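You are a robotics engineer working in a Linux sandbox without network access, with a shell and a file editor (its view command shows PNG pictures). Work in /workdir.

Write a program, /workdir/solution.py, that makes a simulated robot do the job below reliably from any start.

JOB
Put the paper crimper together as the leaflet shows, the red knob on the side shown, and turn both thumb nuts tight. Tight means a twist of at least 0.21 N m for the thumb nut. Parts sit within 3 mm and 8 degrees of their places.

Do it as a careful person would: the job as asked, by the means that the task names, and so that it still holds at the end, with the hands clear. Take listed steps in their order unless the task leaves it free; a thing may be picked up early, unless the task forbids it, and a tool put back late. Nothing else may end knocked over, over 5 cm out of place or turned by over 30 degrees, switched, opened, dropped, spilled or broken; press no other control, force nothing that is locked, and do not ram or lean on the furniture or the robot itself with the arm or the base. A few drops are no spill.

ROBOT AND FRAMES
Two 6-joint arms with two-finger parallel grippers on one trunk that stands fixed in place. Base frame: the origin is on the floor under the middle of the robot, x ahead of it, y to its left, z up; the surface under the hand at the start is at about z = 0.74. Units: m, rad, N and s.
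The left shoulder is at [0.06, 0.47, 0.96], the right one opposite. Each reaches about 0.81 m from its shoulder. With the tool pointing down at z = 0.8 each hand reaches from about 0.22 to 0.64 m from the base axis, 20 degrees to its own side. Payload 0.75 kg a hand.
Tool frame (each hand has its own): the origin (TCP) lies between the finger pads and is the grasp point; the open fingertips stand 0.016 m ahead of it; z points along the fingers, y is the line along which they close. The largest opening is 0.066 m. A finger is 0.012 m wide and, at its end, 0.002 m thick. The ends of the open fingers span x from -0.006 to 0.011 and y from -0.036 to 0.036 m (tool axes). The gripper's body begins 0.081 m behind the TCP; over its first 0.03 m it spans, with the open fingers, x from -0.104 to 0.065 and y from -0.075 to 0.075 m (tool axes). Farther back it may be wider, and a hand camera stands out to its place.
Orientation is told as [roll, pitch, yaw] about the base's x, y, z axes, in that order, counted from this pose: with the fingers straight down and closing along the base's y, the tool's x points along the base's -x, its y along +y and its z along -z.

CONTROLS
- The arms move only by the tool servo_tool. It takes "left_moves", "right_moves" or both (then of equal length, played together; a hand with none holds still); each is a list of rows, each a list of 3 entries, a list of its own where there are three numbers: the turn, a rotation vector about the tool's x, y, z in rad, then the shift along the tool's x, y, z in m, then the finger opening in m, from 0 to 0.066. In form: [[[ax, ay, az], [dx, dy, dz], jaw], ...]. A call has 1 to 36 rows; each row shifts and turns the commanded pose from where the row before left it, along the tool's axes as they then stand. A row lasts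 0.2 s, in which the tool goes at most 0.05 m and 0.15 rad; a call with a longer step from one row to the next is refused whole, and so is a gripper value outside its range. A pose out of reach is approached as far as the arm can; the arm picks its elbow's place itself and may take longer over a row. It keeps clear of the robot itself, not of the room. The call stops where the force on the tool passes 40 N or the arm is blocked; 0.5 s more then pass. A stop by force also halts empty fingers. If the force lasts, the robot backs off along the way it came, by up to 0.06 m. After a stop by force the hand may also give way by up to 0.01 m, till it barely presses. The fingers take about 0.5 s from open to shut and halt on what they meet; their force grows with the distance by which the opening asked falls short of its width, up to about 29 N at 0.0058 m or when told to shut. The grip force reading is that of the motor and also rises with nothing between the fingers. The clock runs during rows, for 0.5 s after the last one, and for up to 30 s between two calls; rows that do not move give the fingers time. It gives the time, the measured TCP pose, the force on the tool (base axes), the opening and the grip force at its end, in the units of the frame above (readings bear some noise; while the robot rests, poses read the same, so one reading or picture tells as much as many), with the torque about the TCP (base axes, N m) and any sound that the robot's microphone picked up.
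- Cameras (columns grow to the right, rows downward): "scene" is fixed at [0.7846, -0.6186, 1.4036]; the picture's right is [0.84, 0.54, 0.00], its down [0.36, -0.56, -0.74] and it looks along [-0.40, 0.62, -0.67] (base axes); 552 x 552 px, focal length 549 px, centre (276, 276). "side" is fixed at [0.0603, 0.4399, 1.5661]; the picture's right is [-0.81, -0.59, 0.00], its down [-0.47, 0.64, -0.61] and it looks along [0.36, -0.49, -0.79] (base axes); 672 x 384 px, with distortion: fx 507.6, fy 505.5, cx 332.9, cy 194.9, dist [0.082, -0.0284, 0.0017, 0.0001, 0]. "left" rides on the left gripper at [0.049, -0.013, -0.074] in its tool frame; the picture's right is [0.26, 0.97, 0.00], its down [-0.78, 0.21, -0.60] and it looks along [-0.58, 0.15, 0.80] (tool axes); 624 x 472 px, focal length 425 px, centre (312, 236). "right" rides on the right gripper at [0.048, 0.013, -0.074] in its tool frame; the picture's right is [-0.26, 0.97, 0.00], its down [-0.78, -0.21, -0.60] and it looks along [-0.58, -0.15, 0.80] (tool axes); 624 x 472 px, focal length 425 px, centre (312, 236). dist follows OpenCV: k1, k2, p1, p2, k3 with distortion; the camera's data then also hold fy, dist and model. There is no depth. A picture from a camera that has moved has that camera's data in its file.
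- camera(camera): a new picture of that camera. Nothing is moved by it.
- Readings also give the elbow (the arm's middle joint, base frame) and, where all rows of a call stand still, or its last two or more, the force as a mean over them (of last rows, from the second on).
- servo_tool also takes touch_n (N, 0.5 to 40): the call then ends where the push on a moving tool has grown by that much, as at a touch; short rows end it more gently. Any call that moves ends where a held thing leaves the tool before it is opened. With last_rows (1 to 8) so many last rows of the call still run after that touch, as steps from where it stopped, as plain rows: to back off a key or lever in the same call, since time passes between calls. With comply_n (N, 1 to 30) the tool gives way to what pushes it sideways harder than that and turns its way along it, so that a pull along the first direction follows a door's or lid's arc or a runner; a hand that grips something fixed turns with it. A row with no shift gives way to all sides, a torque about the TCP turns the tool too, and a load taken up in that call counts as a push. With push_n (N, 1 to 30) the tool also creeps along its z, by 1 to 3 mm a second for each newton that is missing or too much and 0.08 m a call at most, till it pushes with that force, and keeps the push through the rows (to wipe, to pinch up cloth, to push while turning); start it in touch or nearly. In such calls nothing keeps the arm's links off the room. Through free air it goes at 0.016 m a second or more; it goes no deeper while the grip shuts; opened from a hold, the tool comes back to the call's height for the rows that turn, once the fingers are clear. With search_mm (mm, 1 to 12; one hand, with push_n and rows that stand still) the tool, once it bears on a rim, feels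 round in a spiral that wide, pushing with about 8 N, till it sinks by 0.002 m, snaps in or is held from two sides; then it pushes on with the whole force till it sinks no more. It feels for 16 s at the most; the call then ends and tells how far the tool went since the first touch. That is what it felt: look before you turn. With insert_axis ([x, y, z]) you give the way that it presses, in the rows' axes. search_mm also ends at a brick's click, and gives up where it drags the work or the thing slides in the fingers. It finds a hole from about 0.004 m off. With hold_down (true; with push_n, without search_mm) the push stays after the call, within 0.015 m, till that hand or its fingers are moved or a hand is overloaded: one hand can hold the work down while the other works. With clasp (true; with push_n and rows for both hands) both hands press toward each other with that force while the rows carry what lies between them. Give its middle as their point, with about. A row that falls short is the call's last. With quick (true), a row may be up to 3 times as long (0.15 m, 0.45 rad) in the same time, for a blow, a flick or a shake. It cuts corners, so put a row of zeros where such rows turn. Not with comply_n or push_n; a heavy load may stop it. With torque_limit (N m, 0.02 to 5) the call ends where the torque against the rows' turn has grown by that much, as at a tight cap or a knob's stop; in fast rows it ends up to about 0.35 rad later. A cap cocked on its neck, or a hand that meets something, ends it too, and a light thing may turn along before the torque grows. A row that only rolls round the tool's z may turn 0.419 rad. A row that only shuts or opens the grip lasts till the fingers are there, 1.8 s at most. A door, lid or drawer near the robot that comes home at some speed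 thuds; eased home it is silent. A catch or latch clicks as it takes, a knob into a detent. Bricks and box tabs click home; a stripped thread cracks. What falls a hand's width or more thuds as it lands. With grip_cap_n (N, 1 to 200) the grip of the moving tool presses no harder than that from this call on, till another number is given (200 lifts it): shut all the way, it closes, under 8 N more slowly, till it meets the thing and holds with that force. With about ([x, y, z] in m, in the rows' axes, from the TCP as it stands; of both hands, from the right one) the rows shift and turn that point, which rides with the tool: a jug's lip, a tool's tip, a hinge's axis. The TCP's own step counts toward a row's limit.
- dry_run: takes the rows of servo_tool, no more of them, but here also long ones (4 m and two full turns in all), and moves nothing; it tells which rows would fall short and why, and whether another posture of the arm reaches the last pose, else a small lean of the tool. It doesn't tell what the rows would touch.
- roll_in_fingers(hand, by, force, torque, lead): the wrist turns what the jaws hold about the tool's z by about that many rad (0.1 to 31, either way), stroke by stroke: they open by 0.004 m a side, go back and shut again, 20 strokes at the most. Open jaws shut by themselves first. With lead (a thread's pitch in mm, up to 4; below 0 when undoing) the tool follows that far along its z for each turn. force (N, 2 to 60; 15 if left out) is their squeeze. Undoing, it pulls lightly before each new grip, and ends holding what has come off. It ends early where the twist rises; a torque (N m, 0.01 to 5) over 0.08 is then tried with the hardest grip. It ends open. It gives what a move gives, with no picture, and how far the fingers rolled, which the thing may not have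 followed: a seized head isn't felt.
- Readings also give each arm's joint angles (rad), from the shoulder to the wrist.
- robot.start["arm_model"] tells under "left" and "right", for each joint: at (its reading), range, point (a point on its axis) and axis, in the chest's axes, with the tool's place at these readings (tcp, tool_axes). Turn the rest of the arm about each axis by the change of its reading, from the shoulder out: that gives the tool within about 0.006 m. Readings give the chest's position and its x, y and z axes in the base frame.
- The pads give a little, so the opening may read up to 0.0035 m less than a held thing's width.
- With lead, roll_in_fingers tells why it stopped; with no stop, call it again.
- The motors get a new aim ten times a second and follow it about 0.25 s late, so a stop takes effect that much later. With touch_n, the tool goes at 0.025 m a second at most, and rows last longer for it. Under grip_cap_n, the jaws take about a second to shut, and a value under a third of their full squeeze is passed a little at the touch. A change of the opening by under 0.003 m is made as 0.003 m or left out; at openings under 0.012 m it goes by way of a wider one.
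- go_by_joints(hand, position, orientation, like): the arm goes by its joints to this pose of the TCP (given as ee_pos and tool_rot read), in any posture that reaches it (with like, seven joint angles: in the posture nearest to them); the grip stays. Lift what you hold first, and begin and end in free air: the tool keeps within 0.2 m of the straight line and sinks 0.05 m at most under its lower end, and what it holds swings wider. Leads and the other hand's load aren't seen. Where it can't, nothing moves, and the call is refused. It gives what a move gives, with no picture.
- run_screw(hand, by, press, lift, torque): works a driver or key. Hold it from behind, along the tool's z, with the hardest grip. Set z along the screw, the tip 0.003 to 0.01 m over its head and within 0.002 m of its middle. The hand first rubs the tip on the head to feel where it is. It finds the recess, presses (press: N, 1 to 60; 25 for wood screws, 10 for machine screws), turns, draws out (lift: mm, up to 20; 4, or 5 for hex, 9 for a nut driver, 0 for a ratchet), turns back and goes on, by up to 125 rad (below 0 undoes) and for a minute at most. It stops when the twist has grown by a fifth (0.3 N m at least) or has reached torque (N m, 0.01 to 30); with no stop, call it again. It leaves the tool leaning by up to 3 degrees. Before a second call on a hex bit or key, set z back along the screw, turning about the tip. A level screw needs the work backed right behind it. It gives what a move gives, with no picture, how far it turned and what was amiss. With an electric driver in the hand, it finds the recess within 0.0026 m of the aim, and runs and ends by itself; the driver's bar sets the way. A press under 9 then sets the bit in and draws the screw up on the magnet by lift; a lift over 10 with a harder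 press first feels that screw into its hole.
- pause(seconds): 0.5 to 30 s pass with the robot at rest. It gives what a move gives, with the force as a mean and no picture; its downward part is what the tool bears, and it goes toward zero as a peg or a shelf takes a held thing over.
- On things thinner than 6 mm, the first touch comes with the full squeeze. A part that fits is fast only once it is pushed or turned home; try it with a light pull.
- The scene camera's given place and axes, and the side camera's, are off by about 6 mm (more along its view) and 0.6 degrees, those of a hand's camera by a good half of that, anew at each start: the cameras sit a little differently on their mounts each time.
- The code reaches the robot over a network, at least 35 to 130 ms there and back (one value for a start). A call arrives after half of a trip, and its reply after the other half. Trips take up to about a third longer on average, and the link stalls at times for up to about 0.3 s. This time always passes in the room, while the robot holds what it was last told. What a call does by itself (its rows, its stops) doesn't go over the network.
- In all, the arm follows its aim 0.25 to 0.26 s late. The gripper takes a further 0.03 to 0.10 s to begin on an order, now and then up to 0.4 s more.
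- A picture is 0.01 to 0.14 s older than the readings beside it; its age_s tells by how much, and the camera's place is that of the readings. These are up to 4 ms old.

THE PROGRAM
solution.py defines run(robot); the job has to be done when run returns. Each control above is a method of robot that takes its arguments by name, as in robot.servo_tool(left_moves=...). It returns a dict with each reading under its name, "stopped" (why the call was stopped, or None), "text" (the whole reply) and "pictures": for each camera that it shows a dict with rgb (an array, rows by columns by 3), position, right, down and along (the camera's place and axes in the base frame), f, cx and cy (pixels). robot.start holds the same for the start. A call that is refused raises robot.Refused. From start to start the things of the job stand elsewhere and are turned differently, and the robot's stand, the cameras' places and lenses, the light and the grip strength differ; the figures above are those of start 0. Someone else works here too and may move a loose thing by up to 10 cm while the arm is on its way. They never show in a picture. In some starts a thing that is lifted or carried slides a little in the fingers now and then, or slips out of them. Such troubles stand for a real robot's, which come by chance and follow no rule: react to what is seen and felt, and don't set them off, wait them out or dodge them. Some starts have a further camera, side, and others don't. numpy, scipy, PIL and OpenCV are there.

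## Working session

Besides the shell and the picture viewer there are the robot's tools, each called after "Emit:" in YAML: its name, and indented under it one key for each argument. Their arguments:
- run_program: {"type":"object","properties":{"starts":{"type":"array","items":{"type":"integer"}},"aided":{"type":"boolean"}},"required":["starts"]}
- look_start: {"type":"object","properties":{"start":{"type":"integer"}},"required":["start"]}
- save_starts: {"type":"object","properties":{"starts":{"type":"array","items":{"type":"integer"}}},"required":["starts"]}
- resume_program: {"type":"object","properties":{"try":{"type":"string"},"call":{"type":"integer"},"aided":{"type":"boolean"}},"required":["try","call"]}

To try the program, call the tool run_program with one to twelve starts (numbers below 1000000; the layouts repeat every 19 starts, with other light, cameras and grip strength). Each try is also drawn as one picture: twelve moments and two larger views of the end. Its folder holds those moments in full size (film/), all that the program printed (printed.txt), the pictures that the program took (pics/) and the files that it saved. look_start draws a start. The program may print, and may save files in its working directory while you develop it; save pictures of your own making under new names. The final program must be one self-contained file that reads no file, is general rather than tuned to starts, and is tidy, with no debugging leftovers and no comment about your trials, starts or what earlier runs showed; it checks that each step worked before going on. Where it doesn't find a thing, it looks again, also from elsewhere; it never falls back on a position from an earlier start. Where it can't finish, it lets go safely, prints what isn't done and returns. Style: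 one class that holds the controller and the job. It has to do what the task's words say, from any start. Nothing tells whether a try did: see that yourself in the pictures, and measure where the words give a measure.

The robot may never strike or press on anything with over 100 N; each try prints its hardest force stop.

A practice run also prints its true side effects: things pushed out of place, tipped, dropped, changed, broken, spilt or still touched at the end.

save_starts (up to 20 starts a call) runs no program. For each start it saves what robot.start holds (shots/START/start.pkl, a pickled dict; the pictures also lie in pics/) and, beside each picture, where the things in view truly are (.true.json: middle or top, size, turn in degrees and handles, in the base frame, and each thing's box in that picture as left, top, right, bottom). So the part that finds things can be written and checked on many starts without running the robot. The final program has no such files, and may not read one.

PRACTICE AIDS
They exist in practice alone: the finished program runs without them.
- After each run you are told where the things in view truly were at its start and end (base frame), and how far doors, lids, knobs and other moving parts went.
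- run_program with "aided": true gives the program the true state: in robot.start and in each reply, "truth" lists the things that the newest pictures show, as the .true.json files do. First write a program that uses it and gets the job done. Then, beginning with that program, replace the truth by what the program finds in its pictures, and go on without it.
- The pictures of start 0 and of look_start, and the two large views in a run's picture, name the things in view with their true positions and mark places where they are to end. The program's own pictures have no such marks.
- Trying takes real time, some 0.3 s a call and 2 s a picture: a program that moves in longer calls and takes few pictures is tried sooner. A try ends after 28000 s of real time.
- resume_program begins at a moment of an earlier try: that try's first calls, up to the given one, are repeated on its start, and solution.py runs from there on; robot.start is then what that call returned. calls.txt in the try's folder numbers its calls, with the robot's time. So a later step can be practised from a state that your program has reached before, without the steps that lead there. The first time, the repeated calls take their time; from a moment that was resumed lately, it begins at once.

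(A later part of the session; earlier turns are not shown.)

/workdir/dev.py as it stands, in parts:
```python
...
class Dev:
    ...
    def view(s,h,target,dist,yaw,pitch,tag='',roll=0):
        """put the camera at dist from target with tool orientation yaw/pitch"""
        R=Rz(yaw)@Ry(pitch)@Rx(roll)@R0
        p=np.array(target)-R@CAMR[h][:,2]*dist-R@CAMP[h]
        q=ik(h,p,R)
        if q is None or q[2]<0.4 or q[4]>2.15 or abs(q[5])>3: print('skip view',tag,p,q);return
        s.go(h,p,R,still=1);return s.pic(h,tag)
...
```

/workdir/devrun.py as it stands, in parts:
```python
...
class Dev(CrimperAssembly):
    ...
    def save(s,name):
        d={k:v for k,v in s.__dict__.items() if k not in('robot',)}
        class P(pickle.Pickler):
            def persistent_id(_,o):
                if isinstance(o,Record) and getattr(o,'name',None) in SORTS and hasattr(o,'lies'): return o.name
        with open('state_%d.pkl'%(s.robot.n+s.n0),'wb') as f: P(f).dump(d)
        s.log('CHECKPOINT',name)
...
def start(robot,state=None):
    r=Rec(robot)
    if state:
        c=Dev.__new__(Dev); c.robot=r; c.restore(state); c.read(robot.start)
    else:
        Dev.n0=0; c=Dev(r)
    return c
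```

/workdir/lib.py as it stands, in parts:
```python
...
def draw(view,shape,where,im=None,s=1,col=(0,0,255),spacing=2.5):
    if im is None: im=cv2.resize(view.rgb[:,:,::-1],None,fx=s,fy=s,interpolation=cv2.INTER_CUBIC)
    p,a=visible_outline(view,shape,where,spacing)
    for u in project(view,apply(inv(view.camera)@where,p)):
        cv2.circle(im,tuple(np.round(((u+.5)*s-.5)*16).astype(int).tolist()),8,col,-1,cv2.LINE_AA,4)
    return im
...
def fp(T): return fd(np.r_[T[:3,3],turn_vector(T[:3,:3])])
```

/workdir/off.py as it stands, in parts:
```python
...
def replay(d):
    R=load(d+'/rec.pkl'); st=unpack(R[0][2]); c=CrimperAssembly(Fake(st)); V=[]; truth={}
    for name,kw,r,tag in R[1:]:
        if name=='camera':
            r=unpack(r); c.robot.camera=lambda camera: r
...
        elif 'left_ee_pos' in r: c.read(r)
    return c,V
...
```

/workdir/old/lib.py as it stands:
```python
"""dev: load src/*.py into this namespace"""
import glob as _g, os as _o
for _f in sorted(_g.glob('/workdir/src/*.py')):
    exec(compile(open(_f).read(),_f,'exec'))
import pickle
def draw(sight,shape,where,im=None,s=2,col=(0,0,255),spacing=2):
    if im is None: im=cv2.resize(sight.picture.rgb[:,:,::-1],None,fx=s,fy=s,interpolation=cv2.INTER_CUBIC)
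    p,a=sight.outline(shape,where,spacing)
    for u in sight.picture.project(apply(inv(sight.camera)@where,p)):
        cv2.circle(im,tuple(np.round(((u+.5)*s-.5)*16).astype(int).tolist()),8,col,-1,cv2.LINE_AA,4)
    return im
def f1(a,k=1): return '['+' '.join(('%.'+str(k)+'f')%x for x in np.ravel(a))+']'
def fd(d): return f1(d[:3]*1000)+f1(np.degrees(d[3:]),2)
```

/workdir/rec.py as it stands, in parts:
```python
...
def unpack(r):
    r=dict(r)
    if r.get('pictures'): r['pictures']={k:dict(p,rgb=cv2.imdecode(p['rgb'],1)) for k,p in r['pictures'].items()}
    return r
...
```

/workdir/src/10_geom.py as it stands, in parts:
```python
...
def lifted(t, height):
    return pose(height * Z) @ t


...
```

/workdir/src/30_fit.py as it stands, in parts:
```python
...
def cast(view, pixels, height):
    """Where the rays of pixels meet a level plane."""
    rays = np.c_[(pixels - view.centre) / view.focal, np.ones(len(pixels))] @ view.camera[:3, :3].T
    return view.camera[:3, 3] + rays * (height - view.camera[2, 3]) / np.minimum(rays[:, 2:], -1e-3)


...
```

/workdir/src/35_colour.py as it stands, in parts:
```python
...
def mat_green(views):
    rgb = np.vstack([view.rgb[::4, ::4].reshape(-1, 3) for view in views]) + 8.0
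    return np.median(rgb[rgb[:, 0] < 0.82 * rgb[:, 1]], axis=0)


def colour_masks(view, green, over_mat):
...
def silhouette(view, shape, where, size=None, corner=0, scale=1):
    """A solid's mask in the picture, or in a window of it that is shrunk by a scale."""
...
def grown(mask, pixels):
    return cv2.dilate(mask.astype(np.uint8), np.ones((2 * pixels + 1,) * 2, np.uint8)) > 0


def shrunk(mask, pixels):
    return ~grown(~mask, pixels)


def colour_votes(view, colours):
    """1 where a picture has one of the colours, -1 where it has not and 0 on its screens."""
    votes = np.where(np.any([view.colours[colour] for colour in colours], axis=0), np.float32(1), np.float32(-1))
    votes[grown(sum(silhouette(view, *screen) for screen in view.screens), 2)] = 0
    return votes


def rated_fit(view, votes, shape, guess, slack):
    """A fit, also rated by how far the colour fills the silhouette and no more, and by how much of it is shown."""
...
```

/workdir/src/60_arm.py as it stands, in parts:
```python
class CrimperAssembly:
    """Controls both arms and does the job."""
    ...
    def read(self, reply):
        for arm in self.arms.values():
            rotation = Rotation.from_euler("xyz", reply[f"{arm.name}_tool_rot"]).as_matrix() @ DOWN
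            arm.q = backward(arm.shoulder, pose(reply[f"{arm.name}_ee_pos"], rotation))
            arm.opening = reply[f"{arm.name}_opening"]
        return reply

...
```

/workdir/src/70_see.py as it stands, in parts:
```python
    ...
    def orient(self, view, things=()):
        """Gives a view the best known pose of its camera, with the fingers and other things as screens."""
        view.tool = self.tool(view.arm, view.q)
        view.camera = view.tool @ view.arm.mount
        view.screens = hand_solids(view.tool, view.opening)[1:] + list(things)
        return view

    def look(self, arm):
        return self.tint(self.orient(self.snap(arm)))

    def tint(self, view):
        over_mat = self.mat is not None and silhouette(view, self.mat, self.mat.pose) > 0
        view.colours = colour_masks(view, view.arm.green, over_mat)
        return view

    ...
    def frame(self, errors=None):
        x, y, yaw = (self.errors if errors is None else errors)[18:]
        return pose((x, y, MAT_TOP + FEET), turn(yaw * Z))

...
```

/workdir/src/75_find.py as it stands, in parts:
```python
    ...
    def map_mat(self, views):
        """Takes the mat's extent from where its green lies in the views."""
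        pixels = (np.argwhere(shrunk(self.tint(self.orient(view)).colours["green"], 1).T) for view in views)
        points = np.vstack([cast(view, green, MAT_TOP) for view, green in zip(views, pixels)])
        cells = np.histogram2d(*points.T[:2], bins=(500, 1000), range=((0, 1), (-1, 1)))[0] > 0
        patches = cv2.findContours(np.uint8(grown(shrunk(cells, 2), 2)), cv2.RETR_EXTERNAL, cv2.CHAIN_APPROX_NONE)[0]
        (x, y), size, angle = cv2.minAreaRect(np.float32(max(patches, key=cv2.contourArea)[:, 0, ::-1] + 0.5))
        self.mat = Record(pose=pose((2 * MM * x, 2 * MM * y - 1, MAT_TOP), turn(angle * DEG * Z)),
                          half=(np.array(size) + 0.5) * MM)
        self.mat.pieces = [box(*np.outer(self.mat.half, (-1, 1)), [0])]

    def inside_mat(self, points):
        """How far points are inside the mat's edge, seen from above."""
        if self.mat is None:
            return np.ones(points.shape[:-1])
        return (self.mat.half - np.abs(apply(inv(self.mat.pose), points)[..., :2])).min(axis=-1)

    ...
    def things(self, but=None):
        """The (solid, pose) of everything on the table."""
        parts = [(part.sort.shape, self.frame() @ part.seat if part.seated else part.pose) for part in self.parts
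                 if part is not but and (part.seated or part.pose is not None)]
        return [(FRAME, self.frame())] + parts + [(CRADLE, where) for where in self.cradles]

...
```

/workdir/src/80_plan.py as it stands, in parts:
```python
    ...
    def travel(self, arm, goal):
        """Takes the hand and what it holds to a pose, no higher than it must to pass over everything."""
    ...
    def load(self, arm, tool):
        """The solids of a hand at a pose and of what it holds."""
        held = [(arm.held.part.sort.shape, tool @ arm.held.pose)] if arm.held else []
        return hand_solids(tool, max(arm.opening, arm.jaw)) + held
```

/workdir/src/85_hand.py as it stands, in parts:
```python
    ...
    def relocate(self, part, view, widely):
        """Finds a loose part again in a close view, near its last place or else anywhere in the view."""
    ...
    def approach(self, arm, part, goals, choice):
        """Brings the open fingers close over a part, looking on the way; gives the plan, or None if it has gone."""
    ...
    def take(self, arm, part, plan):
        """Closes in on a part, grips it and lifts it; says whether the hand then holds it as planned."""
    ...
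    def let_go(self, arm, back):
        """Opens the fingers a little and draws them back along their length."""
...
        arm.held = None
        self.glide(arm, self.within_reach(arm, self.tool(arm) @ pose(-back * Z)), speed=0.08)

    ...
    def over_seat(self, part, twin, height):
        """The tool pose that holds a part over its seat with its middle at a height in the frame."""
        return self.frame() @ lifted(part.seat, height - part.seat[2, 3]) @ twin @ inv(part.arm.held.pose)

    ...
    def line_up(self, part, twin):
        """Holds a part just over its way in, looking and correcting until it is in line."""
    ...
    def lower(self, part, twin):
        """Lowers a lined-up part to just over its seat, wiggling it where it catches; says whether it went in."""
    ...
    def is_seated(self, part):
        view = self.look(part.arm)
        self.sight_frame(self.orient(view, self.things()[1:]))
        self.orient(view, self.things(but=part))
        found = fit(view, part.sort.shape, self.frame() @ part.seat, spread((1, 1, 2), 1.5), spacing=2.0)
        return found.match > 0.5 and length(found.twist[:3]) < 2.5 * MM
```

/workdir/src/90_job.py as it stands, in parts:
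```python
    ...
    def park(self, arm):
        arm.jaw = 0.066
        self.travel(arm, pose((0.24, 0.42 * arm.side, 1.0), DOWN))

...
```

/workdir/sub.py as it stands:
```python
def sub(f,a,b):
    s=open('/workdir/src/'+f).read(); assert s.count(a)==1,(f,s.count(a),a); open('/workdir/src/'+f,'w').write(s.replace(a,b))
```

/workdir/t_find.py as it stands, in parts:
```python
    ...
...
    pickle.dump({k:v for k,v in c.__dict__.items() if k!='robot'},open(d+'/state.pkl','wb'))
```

```bash
cd /workdir && cat src/85_hand.py src/90_job.py; cat lib.py sub.py off.py lg py
```

```text
    # Taking and leaving parts

    def set_jaw(self, arm, opening):
        arm.jaw = min(opening, 0.066)
        return self.drive(arm, [], rest=1)

    def relocate(self, part, view, widely):
        """Finds a loose part again in a close view, near its last place or else anywhere in the view."""
        sort = part.sort
        self.orient(view, self.things(but=part))
        finds = [rated_fit(view, colour_votes(view, sort.colours), sort.shape, part.pose, 1.5 * sort.slack)]
        if widely or not finds[0].good:
            finds += self.search(view, sort, 0.35)
        finds = [found for found in finds if found.good and found.shown > 0.2]
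        if finds:
            part.pose = max(finds, key=lambda found: found.merit - 3 * length((found.pose - part.pose)[:3, 3])).pose
        return bool(finds)

    def approach(self, arm, part, goals, choice):
        """Brings the open fingers close over a part, looking on the way; gives the plan, or None if it has gone."""
        arm.jaw, plan, seen = 0.066, self.plan(arm, part, goals, choice), False
        for _ in range(6):
            if plan is None:
                return None
            error = difference(self.tool(arm), plan.tool @ pose(-self.HOVER * Z))
            if seen and length(error[:3]) < 0.018 and length(error[3:]) < 15 * DEG:
                break
            self.travel(arm, plan.tool @ pose(-self.HOVER * Z))
            view = self.look(arm)
            seen = self.relocate(part, view, widely=True)
            if not seen:
                part.pose = None
                return None
            self.spot_cradles([view], 0.5)
            plan = self.plan(arm, part, goals, choice)
        else:
            return None
        room = self.room(hand_solids(plan.tool, plan.grip.width + 16 * MM)[1:], self.things(but=part))
        arm.jaw = min(plan.grip.width + np.clip(16 * MM + 2 * (room - 4 * MM), 8 * MM, 16 * MM), 0.066)
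        tops = apply(inv(plan.tool) @ plan.start, part.sort.shape.corners)
        self.glide(arm, plan.tool @ pose((tops[np.abs(tops[:, 0]) < 0.05, 2].min() - 22 * MM) * Z))
        part.pose = plan.start
        if not self.relocate(part, self.look(arm), widely=False) or length((part.pose - plan.start)[:3, 3]) > 6 * MM:
            return None
        plan.tool = pose((part.pose - plan.start)[:3, 3]) @ plan.tool
        return plan

    def take(self, arm, part, plan):
        """Closes in on a part, grips it and lifts it; says whether the hand then holds it as planned."""
        self.glide(arm, plan.tool, speed=0.04)
        self.settle(arm, plan.tool, 1.2 * MM, tries=3)
        self.set_jaw(arm, 0)
        if not -4.5 * MM < arm.opening - plan.grip.width < 2 * MM:
            return False
        arm.held = Record(part=part, pose=inv(plan.grip.tool), width=plan.grip.width)
        arm.held.pose[[0, 2], 3] = (inv(self.tool(arm)) @ part.pose)[[0, 2], 3]
        self.glide(arm, lifted(self.tool(arm), 0.035))
        return self.inspect(arm, self.look(arm), 2.5)

    def inspect(self, arm, view, slack):
        """Finds how the held part sits between the fingers, and says whether it is still there."""
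        held = arm.held
        if arm.opening < held.width - 5 * MM:
            return False
        self.orient(view)
        shape, basis = held.part.sort.shape, adjoint(inv(held.pose)) @ (slack * spread((1, 0.3, 1), (1, 2, 0.8)))
        basis[3:][np.diag(held.part.sort.slack)[3:] == 0] = 0
        found = rated_fit(view, colour_votes(view, held.part.sort.colours), shape, view.tool @ held.pose, basis)
        if found.match < 0.5 or found.fill < 0.6:
            return False
        held.pose = inv(view.tool) @ found.pose
        return True

    def let_go(self, arm, back):
        """Opens the fingers a little and draws them back along their length."""
        self.set_jaw(arm, arm.held.width + 6 * MM if arm.held else 0.066)
        arm.held = None
        self.glide(arm, self.within_reach(arm, self.tool(arm) @ pose(-back * Z)), speed=0.08)

    # Lowering parts into the frame

    def over_seat(self, part, twin, height):
        """The tool pose that holds a part over its seat with its middle at a height in the frame."""
        return self.frame() @ lifted(part.seat, height - part.seat[2, 3]) @ twin @ inv(part.arm.held.pose)

    def held_height(self, arm):
        return (inv(self.frame()) @ self.tool(arm) @ arm.held.pose)[2, 3]

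    def sight_both(self, arm):
        """Sights the held part and the frame in one picture."""
        view = self.look(arm)
        if not self.inspect(arm, view, 1.0):
            return False
        held = arm.held.part.sort.shape, view.tool @ arm.held.pose
        return self.sight_frame(self.orient(view, self.things(but=arm.held.part)[1:] + [held])) is not None

    def line_up(self, part, twin):
        """Holds a part just over its way in, looking and correcting until it is in line."""
        arm = part.arm
        for _ in range(3):
            if not self.sight_both(arm):
                return False
            goal = self.over_seat(part, twin, part.entry + 3 * MM)
            error = difference(self.tool(arm), goal)
            if length(error[:2]) < 0.8 * MM and length(error[3:]) < 1 * DEG and error[2] > -4 * MM:
                break
            self.settle(arm, goal, 0.6 * MM, tries=3)
        return True

    def wiggle(self, arm, tool, along, across):
        """Leads the hand to and fro about a pose, along the rollers and across them."""
        phases = np.linspace(0, 2 * np.pi, 25)
        steps = np.c_[across * np.sin(2 * phases), along * np.sin(phases), 0 * phases] @ self.frame()[:3, :3].T
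        return self.follow(arm, [self.joints(arm, pose(step) @ tool) for step in steps])

    def lower(self, part, twin):
        """Lowers a lined-up part to just over its seat, wiggling it where it catches; says whether it went in."""
        arm, last = part.arm, part.seat[2, 3] + part.sort.drop
        through = max(last, part.entry - 11 * MM)
        self.glide(arm, self.over_seat(part, twin, through), speed=0.025)
        for along, across in np.array([(3, 0), (5, 1), (7, 2.5), (0, 0)]) * MM:
            if self.held_height(arm) < through + 4.5 * MM:
                break
            if not along:
                return False
            self.wiggle(arm, self.over_seat(part, twin, through), along, across)
        if last < through:
            self.glide(arm, self.over_seat(part, twin, last), speed=0.04)
        if self.held_height(arm) > last + 1.5 * MM:
            self.nudge(arm, np.r_[(last - self.held_height(arm)) * Z, 0, 0, 0])
        return self.held_height(arm) < last + 4 * MM

    def is_seated(self, part):
        view = self.look(part.arm)
        self.sight_frame(self.orient(view, self.things()[1:]))
        self.orient(view, self.things(but=part))
        found = fit(view, part.sort.shape, self.frame() @ part.seat, spread((1, 1, 2), 1.5), spacing=2.0)
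        return found.match > 0.5 and length(found.twist[:3]) < 2.5 * MM

    # The job

    def park(self, arm):
        arm.jaw = 0.066
        self.travel(arm, pose((0.24, 0.42 * arm.side, 1.0), DOWN))

    def sweep(self, arm, stations):
        """Takes pictures from stations given as x, y, z, yaw and pitch for the left hand."""
        views, arm.jaw = [], 0.066
        for x, y, z, yaw, pitch in stations:
            rotation = turn(yaw * arm.side * DEG * Z) @ turn(pitch * DEG * Y) @ DOWN
            self.glide(arm, pose((x, y * arm.side, z), rotation), speed=0.2)
            views.append(self.snap(arm))
        self.glide(arm, pose((0.24, 0.42 * arm.side, 1.0), DOWN), speed=0.2)
        return views

    def survey(self):
        """Calibrates both hands and maps the mat, the frame, the parts and the cradles."""
        views = []
        for arm in self.arms.values():
            self.jump(arm, pose((0.24, 0.42 * arm.side, 1.0), DOWN))
        for arm in self.arms.values():
            own = self.sweep(arm, STATIONS)
            self.calibrate_camera(arm, own)
            if not self.find_frame(own):
                raise RuntimeError("the frame is not to be seen")
            views += own
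        self.map_mat(views)
        self.spot_parts(views)
        self.spot_cradles(views, 0.3)

    def work_spot(self):
        """The frame's nearest pose on the mat at which each hand stands upright over its own stud."""
        def cost(spot):
            stretch = max(length(apply(spot, part.seat[:3, 3])[:2] - part.arm.shoulder[:2]) for part in self.parts[-2:])
            overhang = -self.inside_mat(apply(spot, FRAME.bounds)).min()
            return 8 * max(stretch - 0.56, 0) + 20 * max(overhang - 0.022, 0) + length((spot - self.frame())[:3, 3])

        return min((pose((x, y, MAT_TOP + FEET)) for x in np.arange(0.3, 0.6, 0.005) for y in np.arange(-0.1, 0.1, 0.005)), key=cost)

    def refind_frame(self, arm, shift, angle):
        self.loosen_frame(shift, angle)
        return self.sight_frame(self.orient(self.snap(arm), self.things()[1:]))

    def draw_frame(self, spot):
        """Draws the frame by one of its towers to a pose."""
        ends = np.array([self.frame(), spot])
        for arm, grip in sorted(product(self.arms.values(), STAND.grips), key=lambda o: self.strain(o[0], ends @ o[1].tool).sum()):
            tools = [self.frame() @ grip.tool, spot @ grip.tool, self.frame() @ grip.tool @ pose(-0.07 * Z)]
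            if all(self.reaches(arm, tool) for tool in tools) and self.room(hand_solids(tools[0], 0.066), self.things()) > 5 * MM:
                break
        else:
            raise RuntimeError("no hand reaches the frame")
        arm.jaw = 0.066
        self.travel(arm, self.frame() @ grip.tool @ pose(-0.07 * Z))
        self.refind_frame(arm, 2 * MM, 0.01)
        self.settle(arm, self.frame() @ grip.tool @ pose(-0.07 * Z), 1.5 * MM, tries=2)
        self.glide(arm, self.frame() @ grip.tool)
        self.settle(arm, self.frame() @ grip.tool, 1.5 * MM, tries=3)
        self.set_jaw(arm, 0)
        beyond = np.zeros(6)
        for _ in range(4):
            hold = inv(self.frame()) @ self.tool(arm)
            self.glide(arm, displaced(spot @ hold, beyond), speed=0.04)
            beyond += difference(self.tool(arm), spot @ hold) * [1, 1, 0, 0, 0, 1]
            moved = self.tool(arm) @ inv(hold)
            self.errors[18:] = *moved[:2, 3], np.arctan2(moved[1, 0], moved[0, 0])
            self.refind_frame(arm, 4 * MM, 0.08)
            error = difference(self.frame(), spot)
            if length(error[:2]) < 5 * MM and abs(error[5]) < 5 * DEG:
                break
        self.relax(arm)
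        self.let_go(arm, 0.07)
        self.refind_frame(arm, 2 * MM, 0.02)
        return arm
"""dev: load src/*.py into this namespace"""
import glob as _g, pickle, time, sys
exec(compile(''.join(open(_f).read() for _f in sorted(_g.glob('/workdir/src/*.py'))),'/workdir/built.py','exec'))
def draw(view,shape,where,im=None,s=1,col=(0,0,255),spacing=2.5):
    if im is None: im=cv2.resize(view.rgb[:,:,::-1],None,fx=s,fy=s,interpolation=cv2.INTER_CUBIC)
    p,a=visible_outline(view,shape,where,spacing)
    for u in project(view,apply(inv(view.camera)@where,p)):
        cv2.circle(im,tuple(np.round(((u+.5)*s-.5)*16).astype(int).tolist()),8,col,-1,cv2.LINE_AA,4)
    return im
def f1(a,k=1): return '['+' '.join(('%.'+str(k)+'f')%x for x in np.ravel(a))+']'
def fd(d): return f1(d[:3]*1000)+f1(np.degrees(d[3:]),1)
def fp(T): return fd(np.r_[T[:3,3],turn_vector(T[:3,:3])])
def sub(f,a,b):
    s=open('/workdir/src/'+f).read(); assert s.count(a)==1,(f,s.count(a),a); open('/workdir/src/'+f,'w').write(s.replace(a,b))
"""dev: offline replay helpers"""
from lib import *
from rec import *
import glob
class Fake:
    def __init__(s,start): s.start=start
def replay(d):
    R=load(d+'/rec.pkl'); st=unpack(R[0][2]); c=CrimperAssembly(Fake(st)); V=[]; truth={}
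    for name,kw,r,tag in R[1:]:
        if name=='camera':
            r=unpack(r); c.robot.camera=lambda camera: r
            a=c.arms[1 if kw['camera']=='left' else -1]; v=c.snap(a); v.tag=tag; v.truth=r.get('truth',[]); V.append(v)
        elif 'left_ee_pos' in r: c.read(r)
    return c,V
def truths(V):
    T=[]
    for v in V:
        for t in v.truth:
            if not any(o['name']==t['name'] and length(np.subtract(o['centre'],t['centre']))<.004 for o in T): T.append(t)
    return T
KEY={'knob roller':'knob','plain roller':'plain','bridge':'bridge','feed plate':'feed','thumb nut':'nut','brass block':'brass','nylon block':'nylon'}
#!/bin/bash
# lg start [from-pattern]: log of the newest run of that start
d=$(ls -d /workdir/runs/*_start$1 | tail -1); echo $d
sed -n "/${2:-CHECKPOINT survey}/,\$p" $d/log.txt | cut -c1-${W:-130}
#!/bin/bash
rm -f /workdir/v/a.png /workdir/v/b.png /workdir/v/c.png
OMP_NUM_THREADS=1 PYTHONPATH=$PYTHONPATH:/workdir exec python "$@"
```

```bash
cd /workdir && ./lg 6; cat rec.py
```

```text
/workdir/runs/017_start6
  24    37 CHECKPOINT survey
  24    37 [533.7 -20.1 749.9][0.0 0.0 0.8]
  24    37 >draw_frame [435 -15 750]
  25    71  travel r [535 -98 875] -> True [0.8 -0.5 -3.5][-0.2 0.1 -0.3]
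  26    71  sight_frame  -> m0.77 n506 [-1.5 -1.8 -0.5][-0.1 0.1 0.2] 
  28    73  settle r [534 -100 875] 0.0015 -> False [0.8 -1.4 0.4][0.1 -0.3 -0.2]
  29    75  glide r [534 -85 807] -> True [-1.8 0.6 -2.8][0.1 0.2 -0.2]
  30    76  settle r [534 -85 807] 0.0015 -> True [0.6 -0.4 1.0][0.2 0.2 -0.3]
  31    77  set_jaw r 0 -> True 51.9
  32    80  glide r [435 -79 803] -> True [-10.7 7.5 -0.7][-0.2 0.4 2.1]
  33    80  sight_frame  -> m0.63 n981 [1.2 0.5 -0.1][-0.0 -0.1 -1.7] 
  34    82  glide r [425 -72 804] -> True [-10.9 8.5 -0.1][0.0 0.0 2.5]
  35    82  sight_frame  -> m0.66 n981 [0.2 0.0 0.1][-0.0 -0.1 -0.1] 
  37    85   set_jaw r 0.0660 -> True 65.9
  38    87   glide r [435 -95 872] -> True [-0.8 0.8 0.7][0.1 0.2 0.1]
  38    87  let_go r 0.0700 -> None 
  39    87  sight_frame  -> m0.76 n528 [-0.5 -0.9 0.1][-0.0 0.0 -0.4] 
  39    87 draw_frame [435 -15 750] -> r 
  39    87 [435.5 -16.7 749.9][0.0 0.0 -0.9]
  40    92 travel r [240 -420 1000] -> True [-1.5 0.9 1.7][0.1 -0.1 -0.3]
  40    92 CHECKPOINT drawn
  40    92 >approach l feed.l  
  40    92  plan l feed.l   -> plan c0.02 lean 5>5 at [500 290 761] 
  41    95  travel l [499 280 832] -> True [-0.1 -1.2 0.7][-0.0 0.1 -0.1]
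  42    95  relocate feed.l  -> True [499.6 289.6 762.2][0.4 0.1 0.8]
  42    95  plan l feed.l   -> plan c0.02 lean 5>5 at [500 290 762] 
  43    97  glide l [500 289 793] -> True [-1.0 -1.0 0.3][-0.3 0.1 0.2]
  44    97  relocate feed.l  -> True [499.5 289.8 761.9][0.1 0.1 0.8]
  44    97 approach l feed.l   -> plan c0.02 lean 5>5 at [500 290 762] 
  44    97 >take l feed.l plan c0.02 lean 5>5 at [500 290 762]
  45    99  glide l [500 287 774] -> True [-0.6 -0.4 1.0][-0.3 0.0 0.2]
  45    99  settle l [500 287 774] 0.0012 -> True [-0.6 -0.4 1.0][-0.3 0.0 0.2]
  46   100  set_jaw l 0 -> True 41.0
  47   102  glide l [500 287 808] -> True [-1.1 0.2 0.7][0.0 -0.1 0.2]
  48   102  inspect l  2.5000 -> True [3.4 -0.1 10.1][-124.9 -124.6 4.7]
  48   102 take l feed.l plan c0.02 lean 5>5 at [500 290 762] -> True 
  49   107 travel l [381 -18 828] -> True [-1.1 -0.4 -0.3][-0.1 0.2 0.2]
  50   107  inspect l  1.0000 -> True [3.5 -0.2 10.0][-125.3 -124.5 5.4]
  50   107  sight_frame  -> m0.88 n151 [0.1 -0.1 -0.1][0.0 -0.0 -0.1] 
  53   110  settle l [382 -18 819] 0.0006 -> False [-0.1 -1.0 2.1][0.1 -0.1 -0.0]
  54   110  inspect l  1.0000 -> True [3.5 -0.2 10.0][-125.3 -124.6 5.4]
  54   110  sight_frame  -> m0.91 n126 [0.2 0.0 -0.1][-0.0 -0.0 -0.0] 
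  56   111  settle l [382 -18 819] 0.0006 -> True [-0.0 -0.4 0.2][-0.2 0.0 -0.0]
  57   111  inspect l  1.0000 -> True [3.5 -0.2 10.0][-125.3 -124.7 5.4]
  57   111  sight_frame  -> m0.90 n131 [-0.0 -0.1 0.1][-0.0 -0.0 -0.0] 
  57   111 line_up feed.l [0 0 0] -> True 
  57   111 CHECKPOINT lined
  58   113  glide l [382 -18 806] -> True [0.5 -0.3 -1.1][-0.1 -0.2 0.1]
  58   113 lower feed.l [0 0 0] -> True 
  59   114  set_jaw l 0.0478 -> True 48.0
  60   115  glide l [382 -12 886] -> True [-0.8 0.6 -1.0][0.1 -0.1 -0.2]
  60   115 let_go l 0.0791 -> None 
  61   115  sight_frame  -> m0.91 n385 [-0.4 0.3 0.5][-0.1 -0.0 -0.0] 
  61   115 is_seated feed.l -> True 
  61   115 CHECKPOINT seated
  62   120 travel l [240 420 1000] -> True [1.0 0.2 -0.4][-0.0 -0.1 -0.1]
  62   120 >approach r knob.r  
  62   120  plan r knob.r   -> plan c0.05 lean 8>8 at [521 -281 777] 
  63   124  travel r [521 -294 845] -> True [-0.3 -0.7 -0.2][0.1 0.2 -0.1]
  64   124  relocate knob.r  -> False [520.8 -281.1 777.3][-0.2 0.0 0.5]
  64   124 approach r knob.r   -> None 
"""dev: recording proxy"""
import pickle,cv2,numpy as np
def pack(r):
    r=dict(r)
    if r.get('pictures'): r['pictures']={k:dict(p,rgb=cv2.imencode('.png',np.ascontiguousarray(p['rgb']),[cv2.IMWRITE_PNG_COMPRESSION,1])[1]) for k,p in r['pictures'].items()}
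    return r
def unpack(r):
    r=dict(r)
    if r.get('pictures'): r['pictures']={k:dict(p,rgb=cv2.imdecode(p['rgb'],1)) for k,p in r['pictures'].items()}
    return r
class Rec:
    def __init__(s,robot):
        s._r=robot;s.start=robot.start;s.Refused=robot.Refused;s._f=open('rec.pkl','wb');s.n=0;s.tag='';s.last=robot.start;s._put('start',{},robot.start)
    def _put(s,name,kw,r): pickle.dump((name,kw,pack(r),s.tag),s._f);s._f.flush()
    def __getattr__(s,name):
        f=getattr(s._r,name)
        def call(**kw):
            r=f(**kw);s.n+=1;s._put(name,kw,r)
            if 'time_s' in r: s.last=r
            return r
        return call
def load(path):
    out=[]
    with open(path,'rb') as f:
        while True:
            try: out.append(pickle.load(f))
            except Exception: return out
```

View /workdir/runs/017_start6/pics/078_right.png

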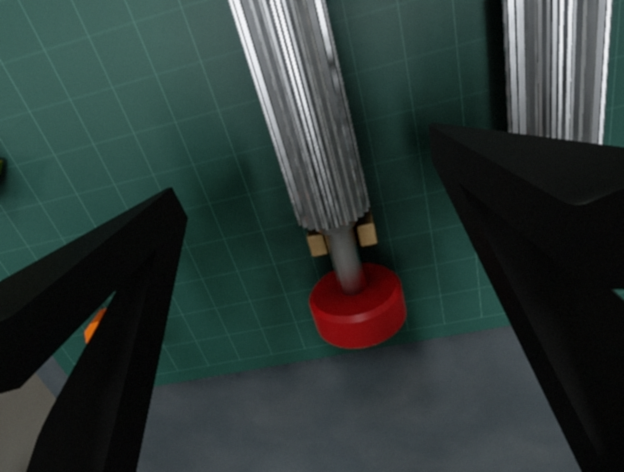

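View /workdir/runs/017_start6/film.png

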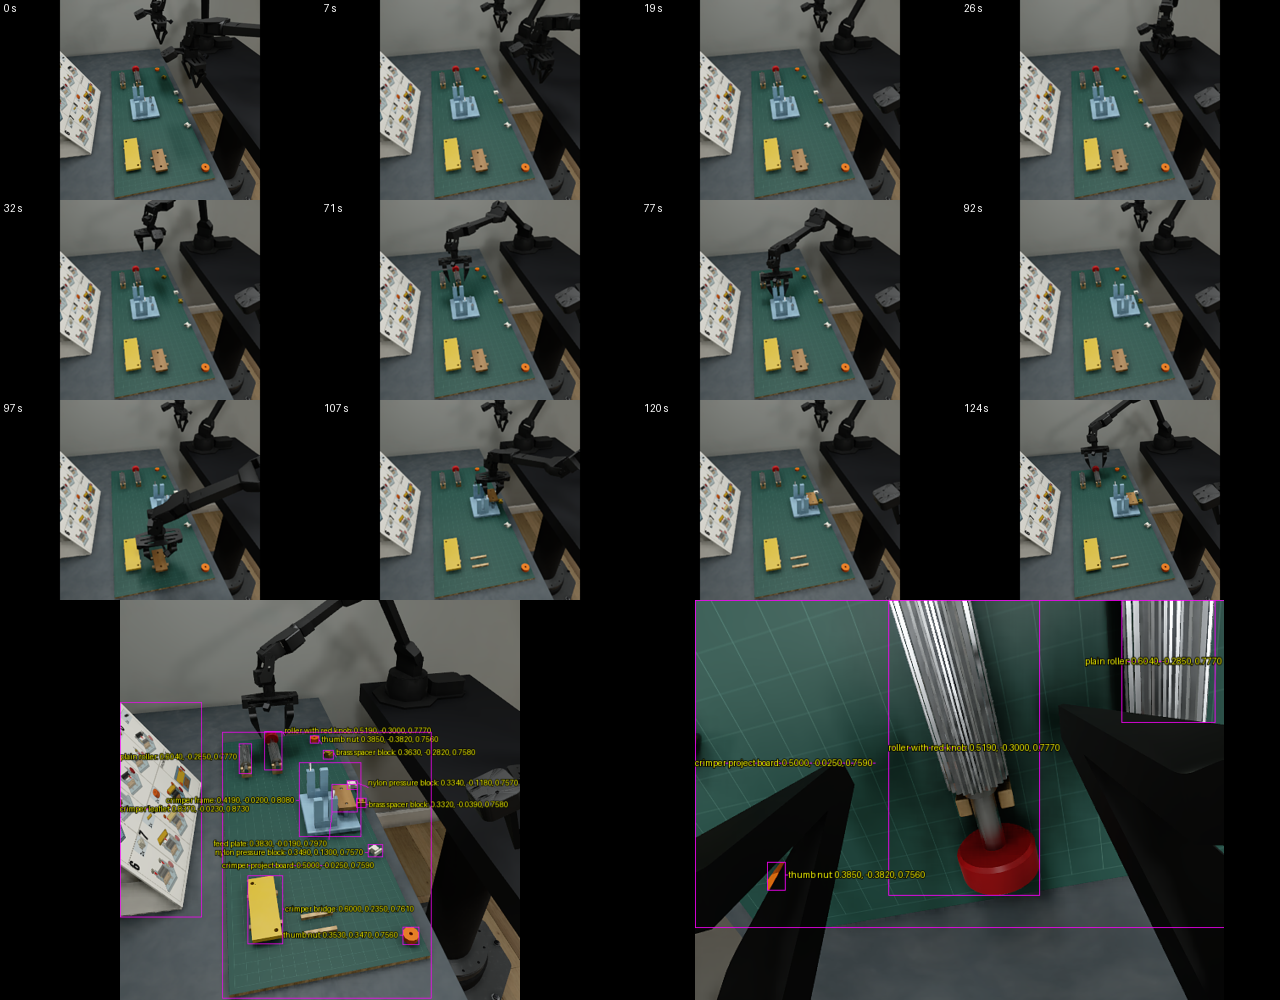

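```bash
cd /workdir && cat >> off.py <<'EOF'
SORTS={s.name:s for s in (KNOB_ROLLER,PLAIN_ROLLER,BRIDGE,FEED_PLATE,NUT,BRASS,NYLON)}
def restored(path):
    class U(pickle.Unpickler):
        def persistent_load(_,k): return SORTS[k]
    c=CrimperAssembly.__new__(CrimperAssembly); c.__dict__.update(U(open(path,'rb')).load()); return c
def view_at(c,d,n,n0=0):
    """the view of camera call n of a run, with the arm readings of that moment"""
    R=load(d+'/rec.pkl')
    for name,kw,r,tag in R[:n-n0+1]:
        if 'left_ee_pos' in r: c.read(r)
    assert name=='camera',name
    r=unpack(r); c.robot=Record(camera=lambda camera:r)
    return c.look(c.arms[1 if kw['camera']=='left' else -1])
EOF
cat > t.py <<'EOF'
from off import *
d='runs/017_start6'; c=restored(d+'/state_61.pkl'); v=view_at(c,d,64); p=c.parts[1]; s=p.sort
c.orient(v,c.things(but=p))
votes=colour_votes(v,s.colours)
f=rated_fit(v,votes,s.shape,p.pose,1.5*s.slack)
print(f.match,f.fill,f.shown,f.good,fp(f.pose))
im=draw(v,s.shape,f.pose)
cv2.imwrite('v/a.png',np.hstack([im,cv2.cvtColor(np.uint8(votes*127+128),cv2.COLOR_GRAY2BGR)]))
EOF
./py t.py
```

```text
0.6051532357928342 0.4700946901594151 0.6841032608695652 False [521.6 -280.1 775.5][1.1 0.0 0.5]
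```

View /workdir/v/a.png

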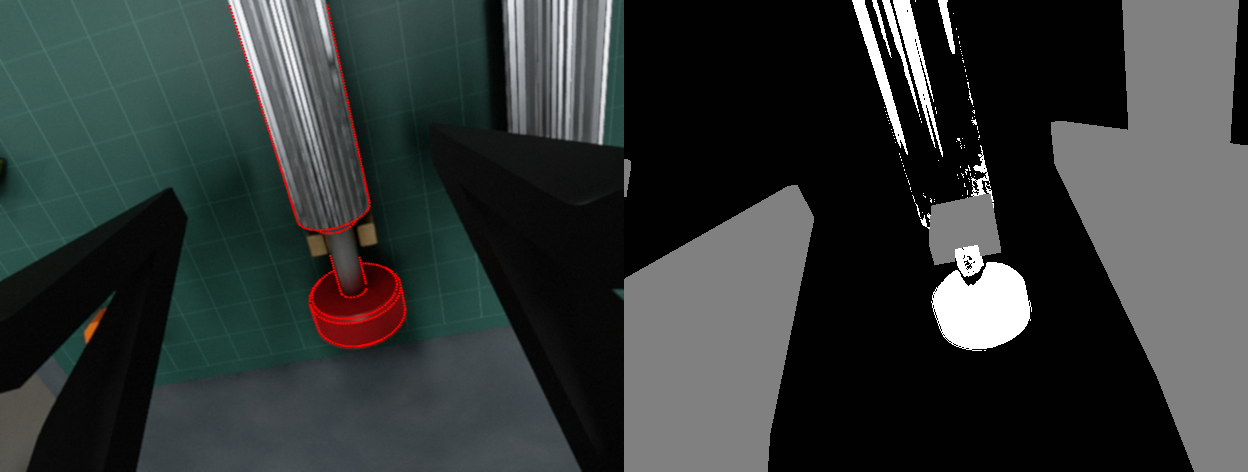

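```bash
cd /workdir && cat > t.py <<'EOF'
from off import *
def stats(v,shape,where,name,green):
    m=shrunk(silhouette(v,shape,where)>0,2)&~grown(sum(silhouette(v,*s) for s in v.screens[:2]),3)
    if m.sum()<150: return
    level=np.log((cv2.GaussianBlur(v.rgb,(0,0),.7)+np.float32(8))/green)[m]
    l,r,b=level[:,1],level[:,0]-level[:,1],level[:,2]-level[:,1]
    return np.array([np.percentile(x,[10,50,90]) for x in (l,r,b)])
d='runs/017_start6'; c=restored(d+'/state_61.pkl'); v=view_at(c,d,64); p=c.parts[4]
print(v.arm.green, c.arms[1].green)
print(stats(v,PLAIN_ROLLER.shape,c.parts[1].pose,'',v.arm.green).round(2))
for d in sorted(glob.glob('runs/013_start*')):
    c,V=replay(d)
    S=pickle.load(open(d+'/state.pkl','rb')) if 0 else None
    for a in c.arms.values():
        own=[v for v in V if v.arm is a][:5]; g=mat_green(own)
        print(d[5:],a.name,g,np.log(g[[0,2]]/g[1]).round(2),end=' | ')
    print()
EOF
./py t.py; cat t_find.py
```

```text
[ 76. 113. 106.] [ 71. 104.  96.]
[[-0.51 -0.05  0.57]
 [ 0.35  0.37  0.39]
 [ 0.04  0.07  0.09]]
013_start1 left [ 85. 118.  99.] [-0.33 -0.18] | 013_start1 right [ 92. 124. 106.] [-0.3  -0.16] | 
013_start10 left [52. 84. 80.] [-0.48 -0.05] | 013_start10 right [63. 99. 93.] [-0.45 -0.06] | 
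013_start12 left [59. 98. 94.] [-0.51 -0.04] | 013_start12 right [52. 82. 76.] [-0.46 -0.08] | 
013_start13 left [ 76. 112.  97.] [-0.39 -0.14] | 013_start13 right [ 71. 102.  90.] [-0.36 -0.13] | 
013_start17 left [ 78. 109.  91.] [-0.33 -0.18] | 013_start17 right [ 79. 114. 101.] [-0.37 -0.12] | 
013_start18 left [61. 86. 75.] [-0.34 -0.14] | 013_start18 right [67. 93. 82.] [-0.33 -0.13] | 
013_start4 left [61. 92. 79.] [-0.41 -0.15] | 013_start4 right [57. 79. 68.] [-0.33 -0.15] | 
013_start5 left [ 78. 109.  89.] [-0.33 -0.2 ] | 013_start5 right [ 74. 102.  85.] [-0.32 -0.18] | 
013_start6 left [ 70. 104.  96.] [-0.4  -0.08] | 013_start6 right [ 75. 112. 105.] [-0.4  -0.06] | 
013_start7 left [62. 95. 81.] [-0.43 -0.16] | 013_start7 right [54. 81. 70.] [-0.41 -0.15] | 
013_start8 left [ 80. 116. 107.] [-0.37 -0.08] | 013_start8 right [ 90. 125. 114.] [-0.33 -0.09] | 
013_start9 left [ 79. 108.  91.] [-0.31 -0.17] | 013_start9 right [ 72. 102.  88.] [-0.35 -0.15] | 
from off import *
for n in sys.argv[1:]:
    d='runs/013_start'+n
    c,V=replay(d); T=truths(V); t0=time.time()
    S=[v for v in V if v.tag=='survey']
    for a in c.arms.values():
        vs=[v for v in S if v.arm is a]; c.calibrate_camera(a,vs)
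        if not c.find_frame(vs): print('NO FRAME')
    c.map_mat(S); t1=time.time(); c.spot_parts(S); c.cradles=c.distinct(S,REST,.3)
    f=[t for t in T if 'frame' in t['name']][0]['centre']; W=pose([f[0]+.0175,f[1],.749])@inv(c.frame())
    txt=''
    for p in c.parts:
        if p.pose is None: txt+=' %s:LOST'%KEY[p.sort.name]; continue
        x=apply(W@p.pose,(0,-.015*(p.sort is KNOB_ROLLER),0))
        e,t=min(((length(x-t['centre']),t) for t in T if KEY[p.sort.name] in t['name']),key=lambda z:z[0])
        txt+=' %s:%.0f'%(KEY[p.sort.name],e*1000)
        if p.sort in(BRASS,NYLON):
            tl=np.degrees(np.arccos(abs(p.pose[2,2])))
            if t['tilt'] or tl>8: txt+='(%d/%d)'%(tl,t['tilt'])
    print(n,f1((c.errors[18:]-[f[0]+.0175,f[1],0])*1000,0),f1(c.mat.half*2000,0),txt,'cr',len(c.cradles),'%.0f+%.0fs'%(t1-t0,time.time()-t1))
    pickle.dump({k:v for k,v in c.__dict__.items() if k!='robot'},open(d+'/state.pkl','wb'))
```

```bash
cd /workdir && cat > t2.py <<'EOF'
from sub import sub
sub('70_see.py','''        over_mat = self.mat is not None and silhouette(view, self.mat, self.mat.pose) > 0
        view.colours = colour_masks(view, view.arm.green, over_mat)
''','''        grid = np.mgrid[:view.size[0]:4, :view.size[1]:4].T + 1.5
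        inside = self.inside_mat(cast(view, grid.reshape(-1, 2), MAT_TOP)).reshape(grid.shape[:2])
        view.colours = colour_masks(view, view.arm.green, cv2.resize(inside, view.size.tolist()) > 0)
''')
sub('75_find.py','''        self.mat.pieces = [box(*np.outer(self.mat.half, (-1, 1)), [0])]
''','')
sub('75_find.py','''            return np.ones(points.shape[:-1])
''','''            return np.zeros(points.shape[:-1])
''')
EOF
./py t2.py
cat > solution.py <<'EOF'
import sys; sys.path.insert(0,'/workdir')
from devrun import *
def run(robot):
    c=start(robot,'/workdir/runs/017_start6/state_61.pkl')
    for p in c.parts[1:8]:
        a=p.arm
        if a is not c.__dict__.get('cur',a): c.park(c.cur)
        c.cur=a
        pl=c.approach(a,p,[lifted(c.frame()@p.seat,p.sort.drop)],p.sort.grips)
        if not pl or not c.take(a,p,pl): return
        c.travel(a,c.over_seat(p,pl.twin,p.entry+.012))
        if not c.line_up(p,pl.twin): return
        c.save('lined')
        if not c.lower(p,pl.twin): return
        c.let_go(a,max(.04,.125-p.seat[2,3])); p.seated=True
        c.is_seated(p); c.save('seated')
EOF
```

```text
(no output)
```

Emit:
resume_program:
  try: "017_start6"
  call: 61

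```text
start 6: the program ran to its end; ended at 158 s after 25 calls; force stops 0; side effects: none; picture: runs/018_start6/film.png
truly, at the start (base frame, m): roller with red knob middle [0.519, -0.3, 0.777], turned -90.0 degrees; plain roller middle [0.604, -0.285, 0.777], turned -90.0 degrees; brass spacer block middle [0.332, -0.039, 0.758], turned -100.0 degrees; nylon pressure block middle [0.334, -0.118, 0.757], turned 180.0 degrees; brass spacer block middle [0.363, -0.282, 0.758], turned -43.0 degrees; nylon pressure block middle [0.349, 0.13, 0.757], turned -60.0 degrees; crimper bridge middle [0.6, 0.235, 0.761], turned -90.0 degrees; feed plate middle [0.505, 0.285, 0.762], turned -90.0 degrees; thumb nut middle [0.353, 0.347, 0.756], turned -125.0 degrees; thumb nut middle [0.385, -0.382, 0.756], turned -8.0 degrees; crimper frame middle [0.518, -0.025, 0.808], turned -90.0 degrees; crimper project board middle [0.5, -0.025, 0.759], turned -90.0 degrees
truly, at the end (base frame, m): roller with red knob middle [0.436, -0.035, 0.791], turned -92.0 degrees; plain roller middle [0.604, -0.285, 0.777], turned -90.0 degrees; brass spacer block middle [0.332, -0.039, 0.758], turned -100.0 degrees; nylon pressure block middle [0.334, -0.118, 0.757], turned 180.0 degrees; brass spacer block middle [0.363, -0.282, 0.758], turned -43.0 degrees; nylon pressure block middle [0.349, 0.13, 0.757], turned -60.0 degrees; crimper bridge middle [0.6, 0.235, 0.761], turned -90.0 degrees; feed plate middle [0.383, -0.019, 0.797], turned -92.0 degrees; thumb nut middle [0.353, 0.347, 0.756], turned -125.0 degrees; thumb nut middle [0.385, -0.382, 0.756], turned -8.0 degrees; crimper frame middle [0.419, -0.02, 0.808], turned -92.0 degrees; crimper project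 board middle [0.5, -0.025, 0.759], turned -90.0 degrees
```

```bash
cd /workdir && ./lg 6 .
```

```text
/workdir/runs/018_start6
  62   120 travel l [240 420 1000] -> True [1.1 -0.2 -0.5][0.0 -0.0 0.1]
  62   120 >approach r knob.r  
  62   120  plan r knob.r   -> plan c0.05 lean 8>8 at [521 -281 777] 
  63   124  travel r [521 -294 845] -> True [0.5 -0.4 -0.2][-0.1 0.1 -0.1]
  64   124  relocate knob.r  -> True [521.3 -280.3 775.1][1.2 0.0 0.6]
  64   124  plan r knob.r   -> plan c0.05 lean 9>8 at [521 -280 775] 
  65   127  glide r [521 -291 817] -> True [-2.1 0.3 -2.3][-0.1 0.2 -0.0]
  66   127  relocate knob.r  -> True [521.7 -277.3 775.7][-1.0 -0.0 0.8]
  66   127 approach r knob.r   -> plan c0.05 lean 9>8 at [521 -280 775] 
  66   127 >take r knob.r plan c0.05 lean 9>8 at [521 -280 775]
  67   129  glide r [522 -282 784] -> True [-1.5 0.6 -2.4][-0.2 0.2 0.0]
  68   130  settle r [522 -282 784] 0.0012 -> True [0.3 -0.1 0.9][-0.1 -0.2 0.1]
  69   131  set_jaw r 0 -> True 29.3
  70   132  glide r [522 -282 818] -> True [1.6 -0.8 5.0][0.3 -0.4 -0.2]
  71   132  inspect r  2.5000 -> True [0.9 -0.0 7.5][122.9 123.0 9.0]
  71   132 take r knob.r plan c0.05 lean 9>8 at [521 -280 775] -> True 
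  72   137 travel r [436 -18 871] -> True [0.2 0.9 1.8][0.3 -0.2 -0.3]
  73   137  inspect r  1.0000 -> True [0.7 -0.1 7.9][122.8 122.8 9.3]
  73   137  sight_frame  -> m0.79 n101 [-0.4 -0.2 -0.2][-0.0 0.0 0.0] 
  74   138  settle r [436 -18 863] 0.0006 -> True [-0.3 -0.0 -1.1][0.5 -0.1 -0.3]
  75   138  inspect r  1.0000 -> True [0.7 -0.1 7.9][122.8 122.8 9.3]
  75   138  sight_frame  -> m0.82 n130 [-0.4 -0.1 0.1][-0.0 0.0 0.0] 
  75   138 line_up knob.r [0 0 0] -> True 
  75   138 CHECKPOINT lined
  76   139  glide r [436 -18 849] -> True [0.4 1.0 2.8][0.2 0.1 0.2]
  77   142  glide r [436 -18 798] -> True [-0.5 0.2 -2.7][0.2 -0.1 -0.2]
  78   142 lower knob.r [0 0 0] -> True 
  79   144  set_jaw r 0.0363 -> True 36.3
  80   145  glide r [436 -31 882] -> True [-0.7 1.2 0.1][-0.1 0.0 0.0]
  80   145 let_go r 0.0850 -> None 
  81   145  sight_frame  -> m0.81 n299 [0.0 -0.3 -0.0][-0.0 0.0 -0.0] 
  81   145 is_seated knob.r -> True 
  81   145 CHECKPOINT seated
  82   151 travel r [240 -420 1000] -> True [-2.2 1.3 0.1][-0.1 -0.2 -0.1]
  82   151 >approach l brass.l  
  82   151  plan l brass.l   -> plan c0.02 lean 6>5 at [332 -37 758] 
  83   156  travel l [327 -38 833] -> True [0.9 -0.2 0.1][0.0 -0.0 0.0]
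  84   156  relocate brass.l  -> True [331.2 -36.5 756.7][0.1 0.9 170.7]
  84   156  plan l brass.l   -> plan c0.01 lean 5>5 at [331 -37 757] 
  85   158  glide l [332 -36 789] -> True [0.6 -1.8 -0.9][-0.1 0.1 -0.2]
  86   158  relocate brass.l  -> False [331.2 -36.5 756.7][-0.6 0.1 -9.3]
  86   158 approach l brass.l   -> None 
```

```bash
cd /workdir && cat > t.py <<'EOF'
from off import *
d='runs/018_start6'; c=restored(d+'/state_81.pkl'); ims=[]
p=c.parts[2]; s=p.sort
for n in (84,86):
    v=view_at(c,d,n,61); 
    c.orient(v,c.things(but=p))
    votes=colour_votes(v,s.colours)
    f=rated_fit(v,votes,s.shape,p.pose,1.5*s.slack)
    print(f.match,f.fill,f.shown,f.good,fp(f.pose))
    c.relocate(p,v,True)
    im=draw(v,s.shape,f.pose)
    ims.append(np.hstack([im,cv2.cvtColor(np.uint8(votes*127+128),cv2.COLOR_GRAY2BGR)]))
cv2.imwrite('v/a.png',np.vstack(ims))
EOF
./py t.py
```

```text
0.7689116497412294 0.7555309734513275 1.0 True [331.2 -36.5 756.7][0.1 0.9 170.7]
0.8049188801752547 0.6001304631441617 1.0 True [330.7 -36.0 756.9][-0.6 -1.4 170.9]
```

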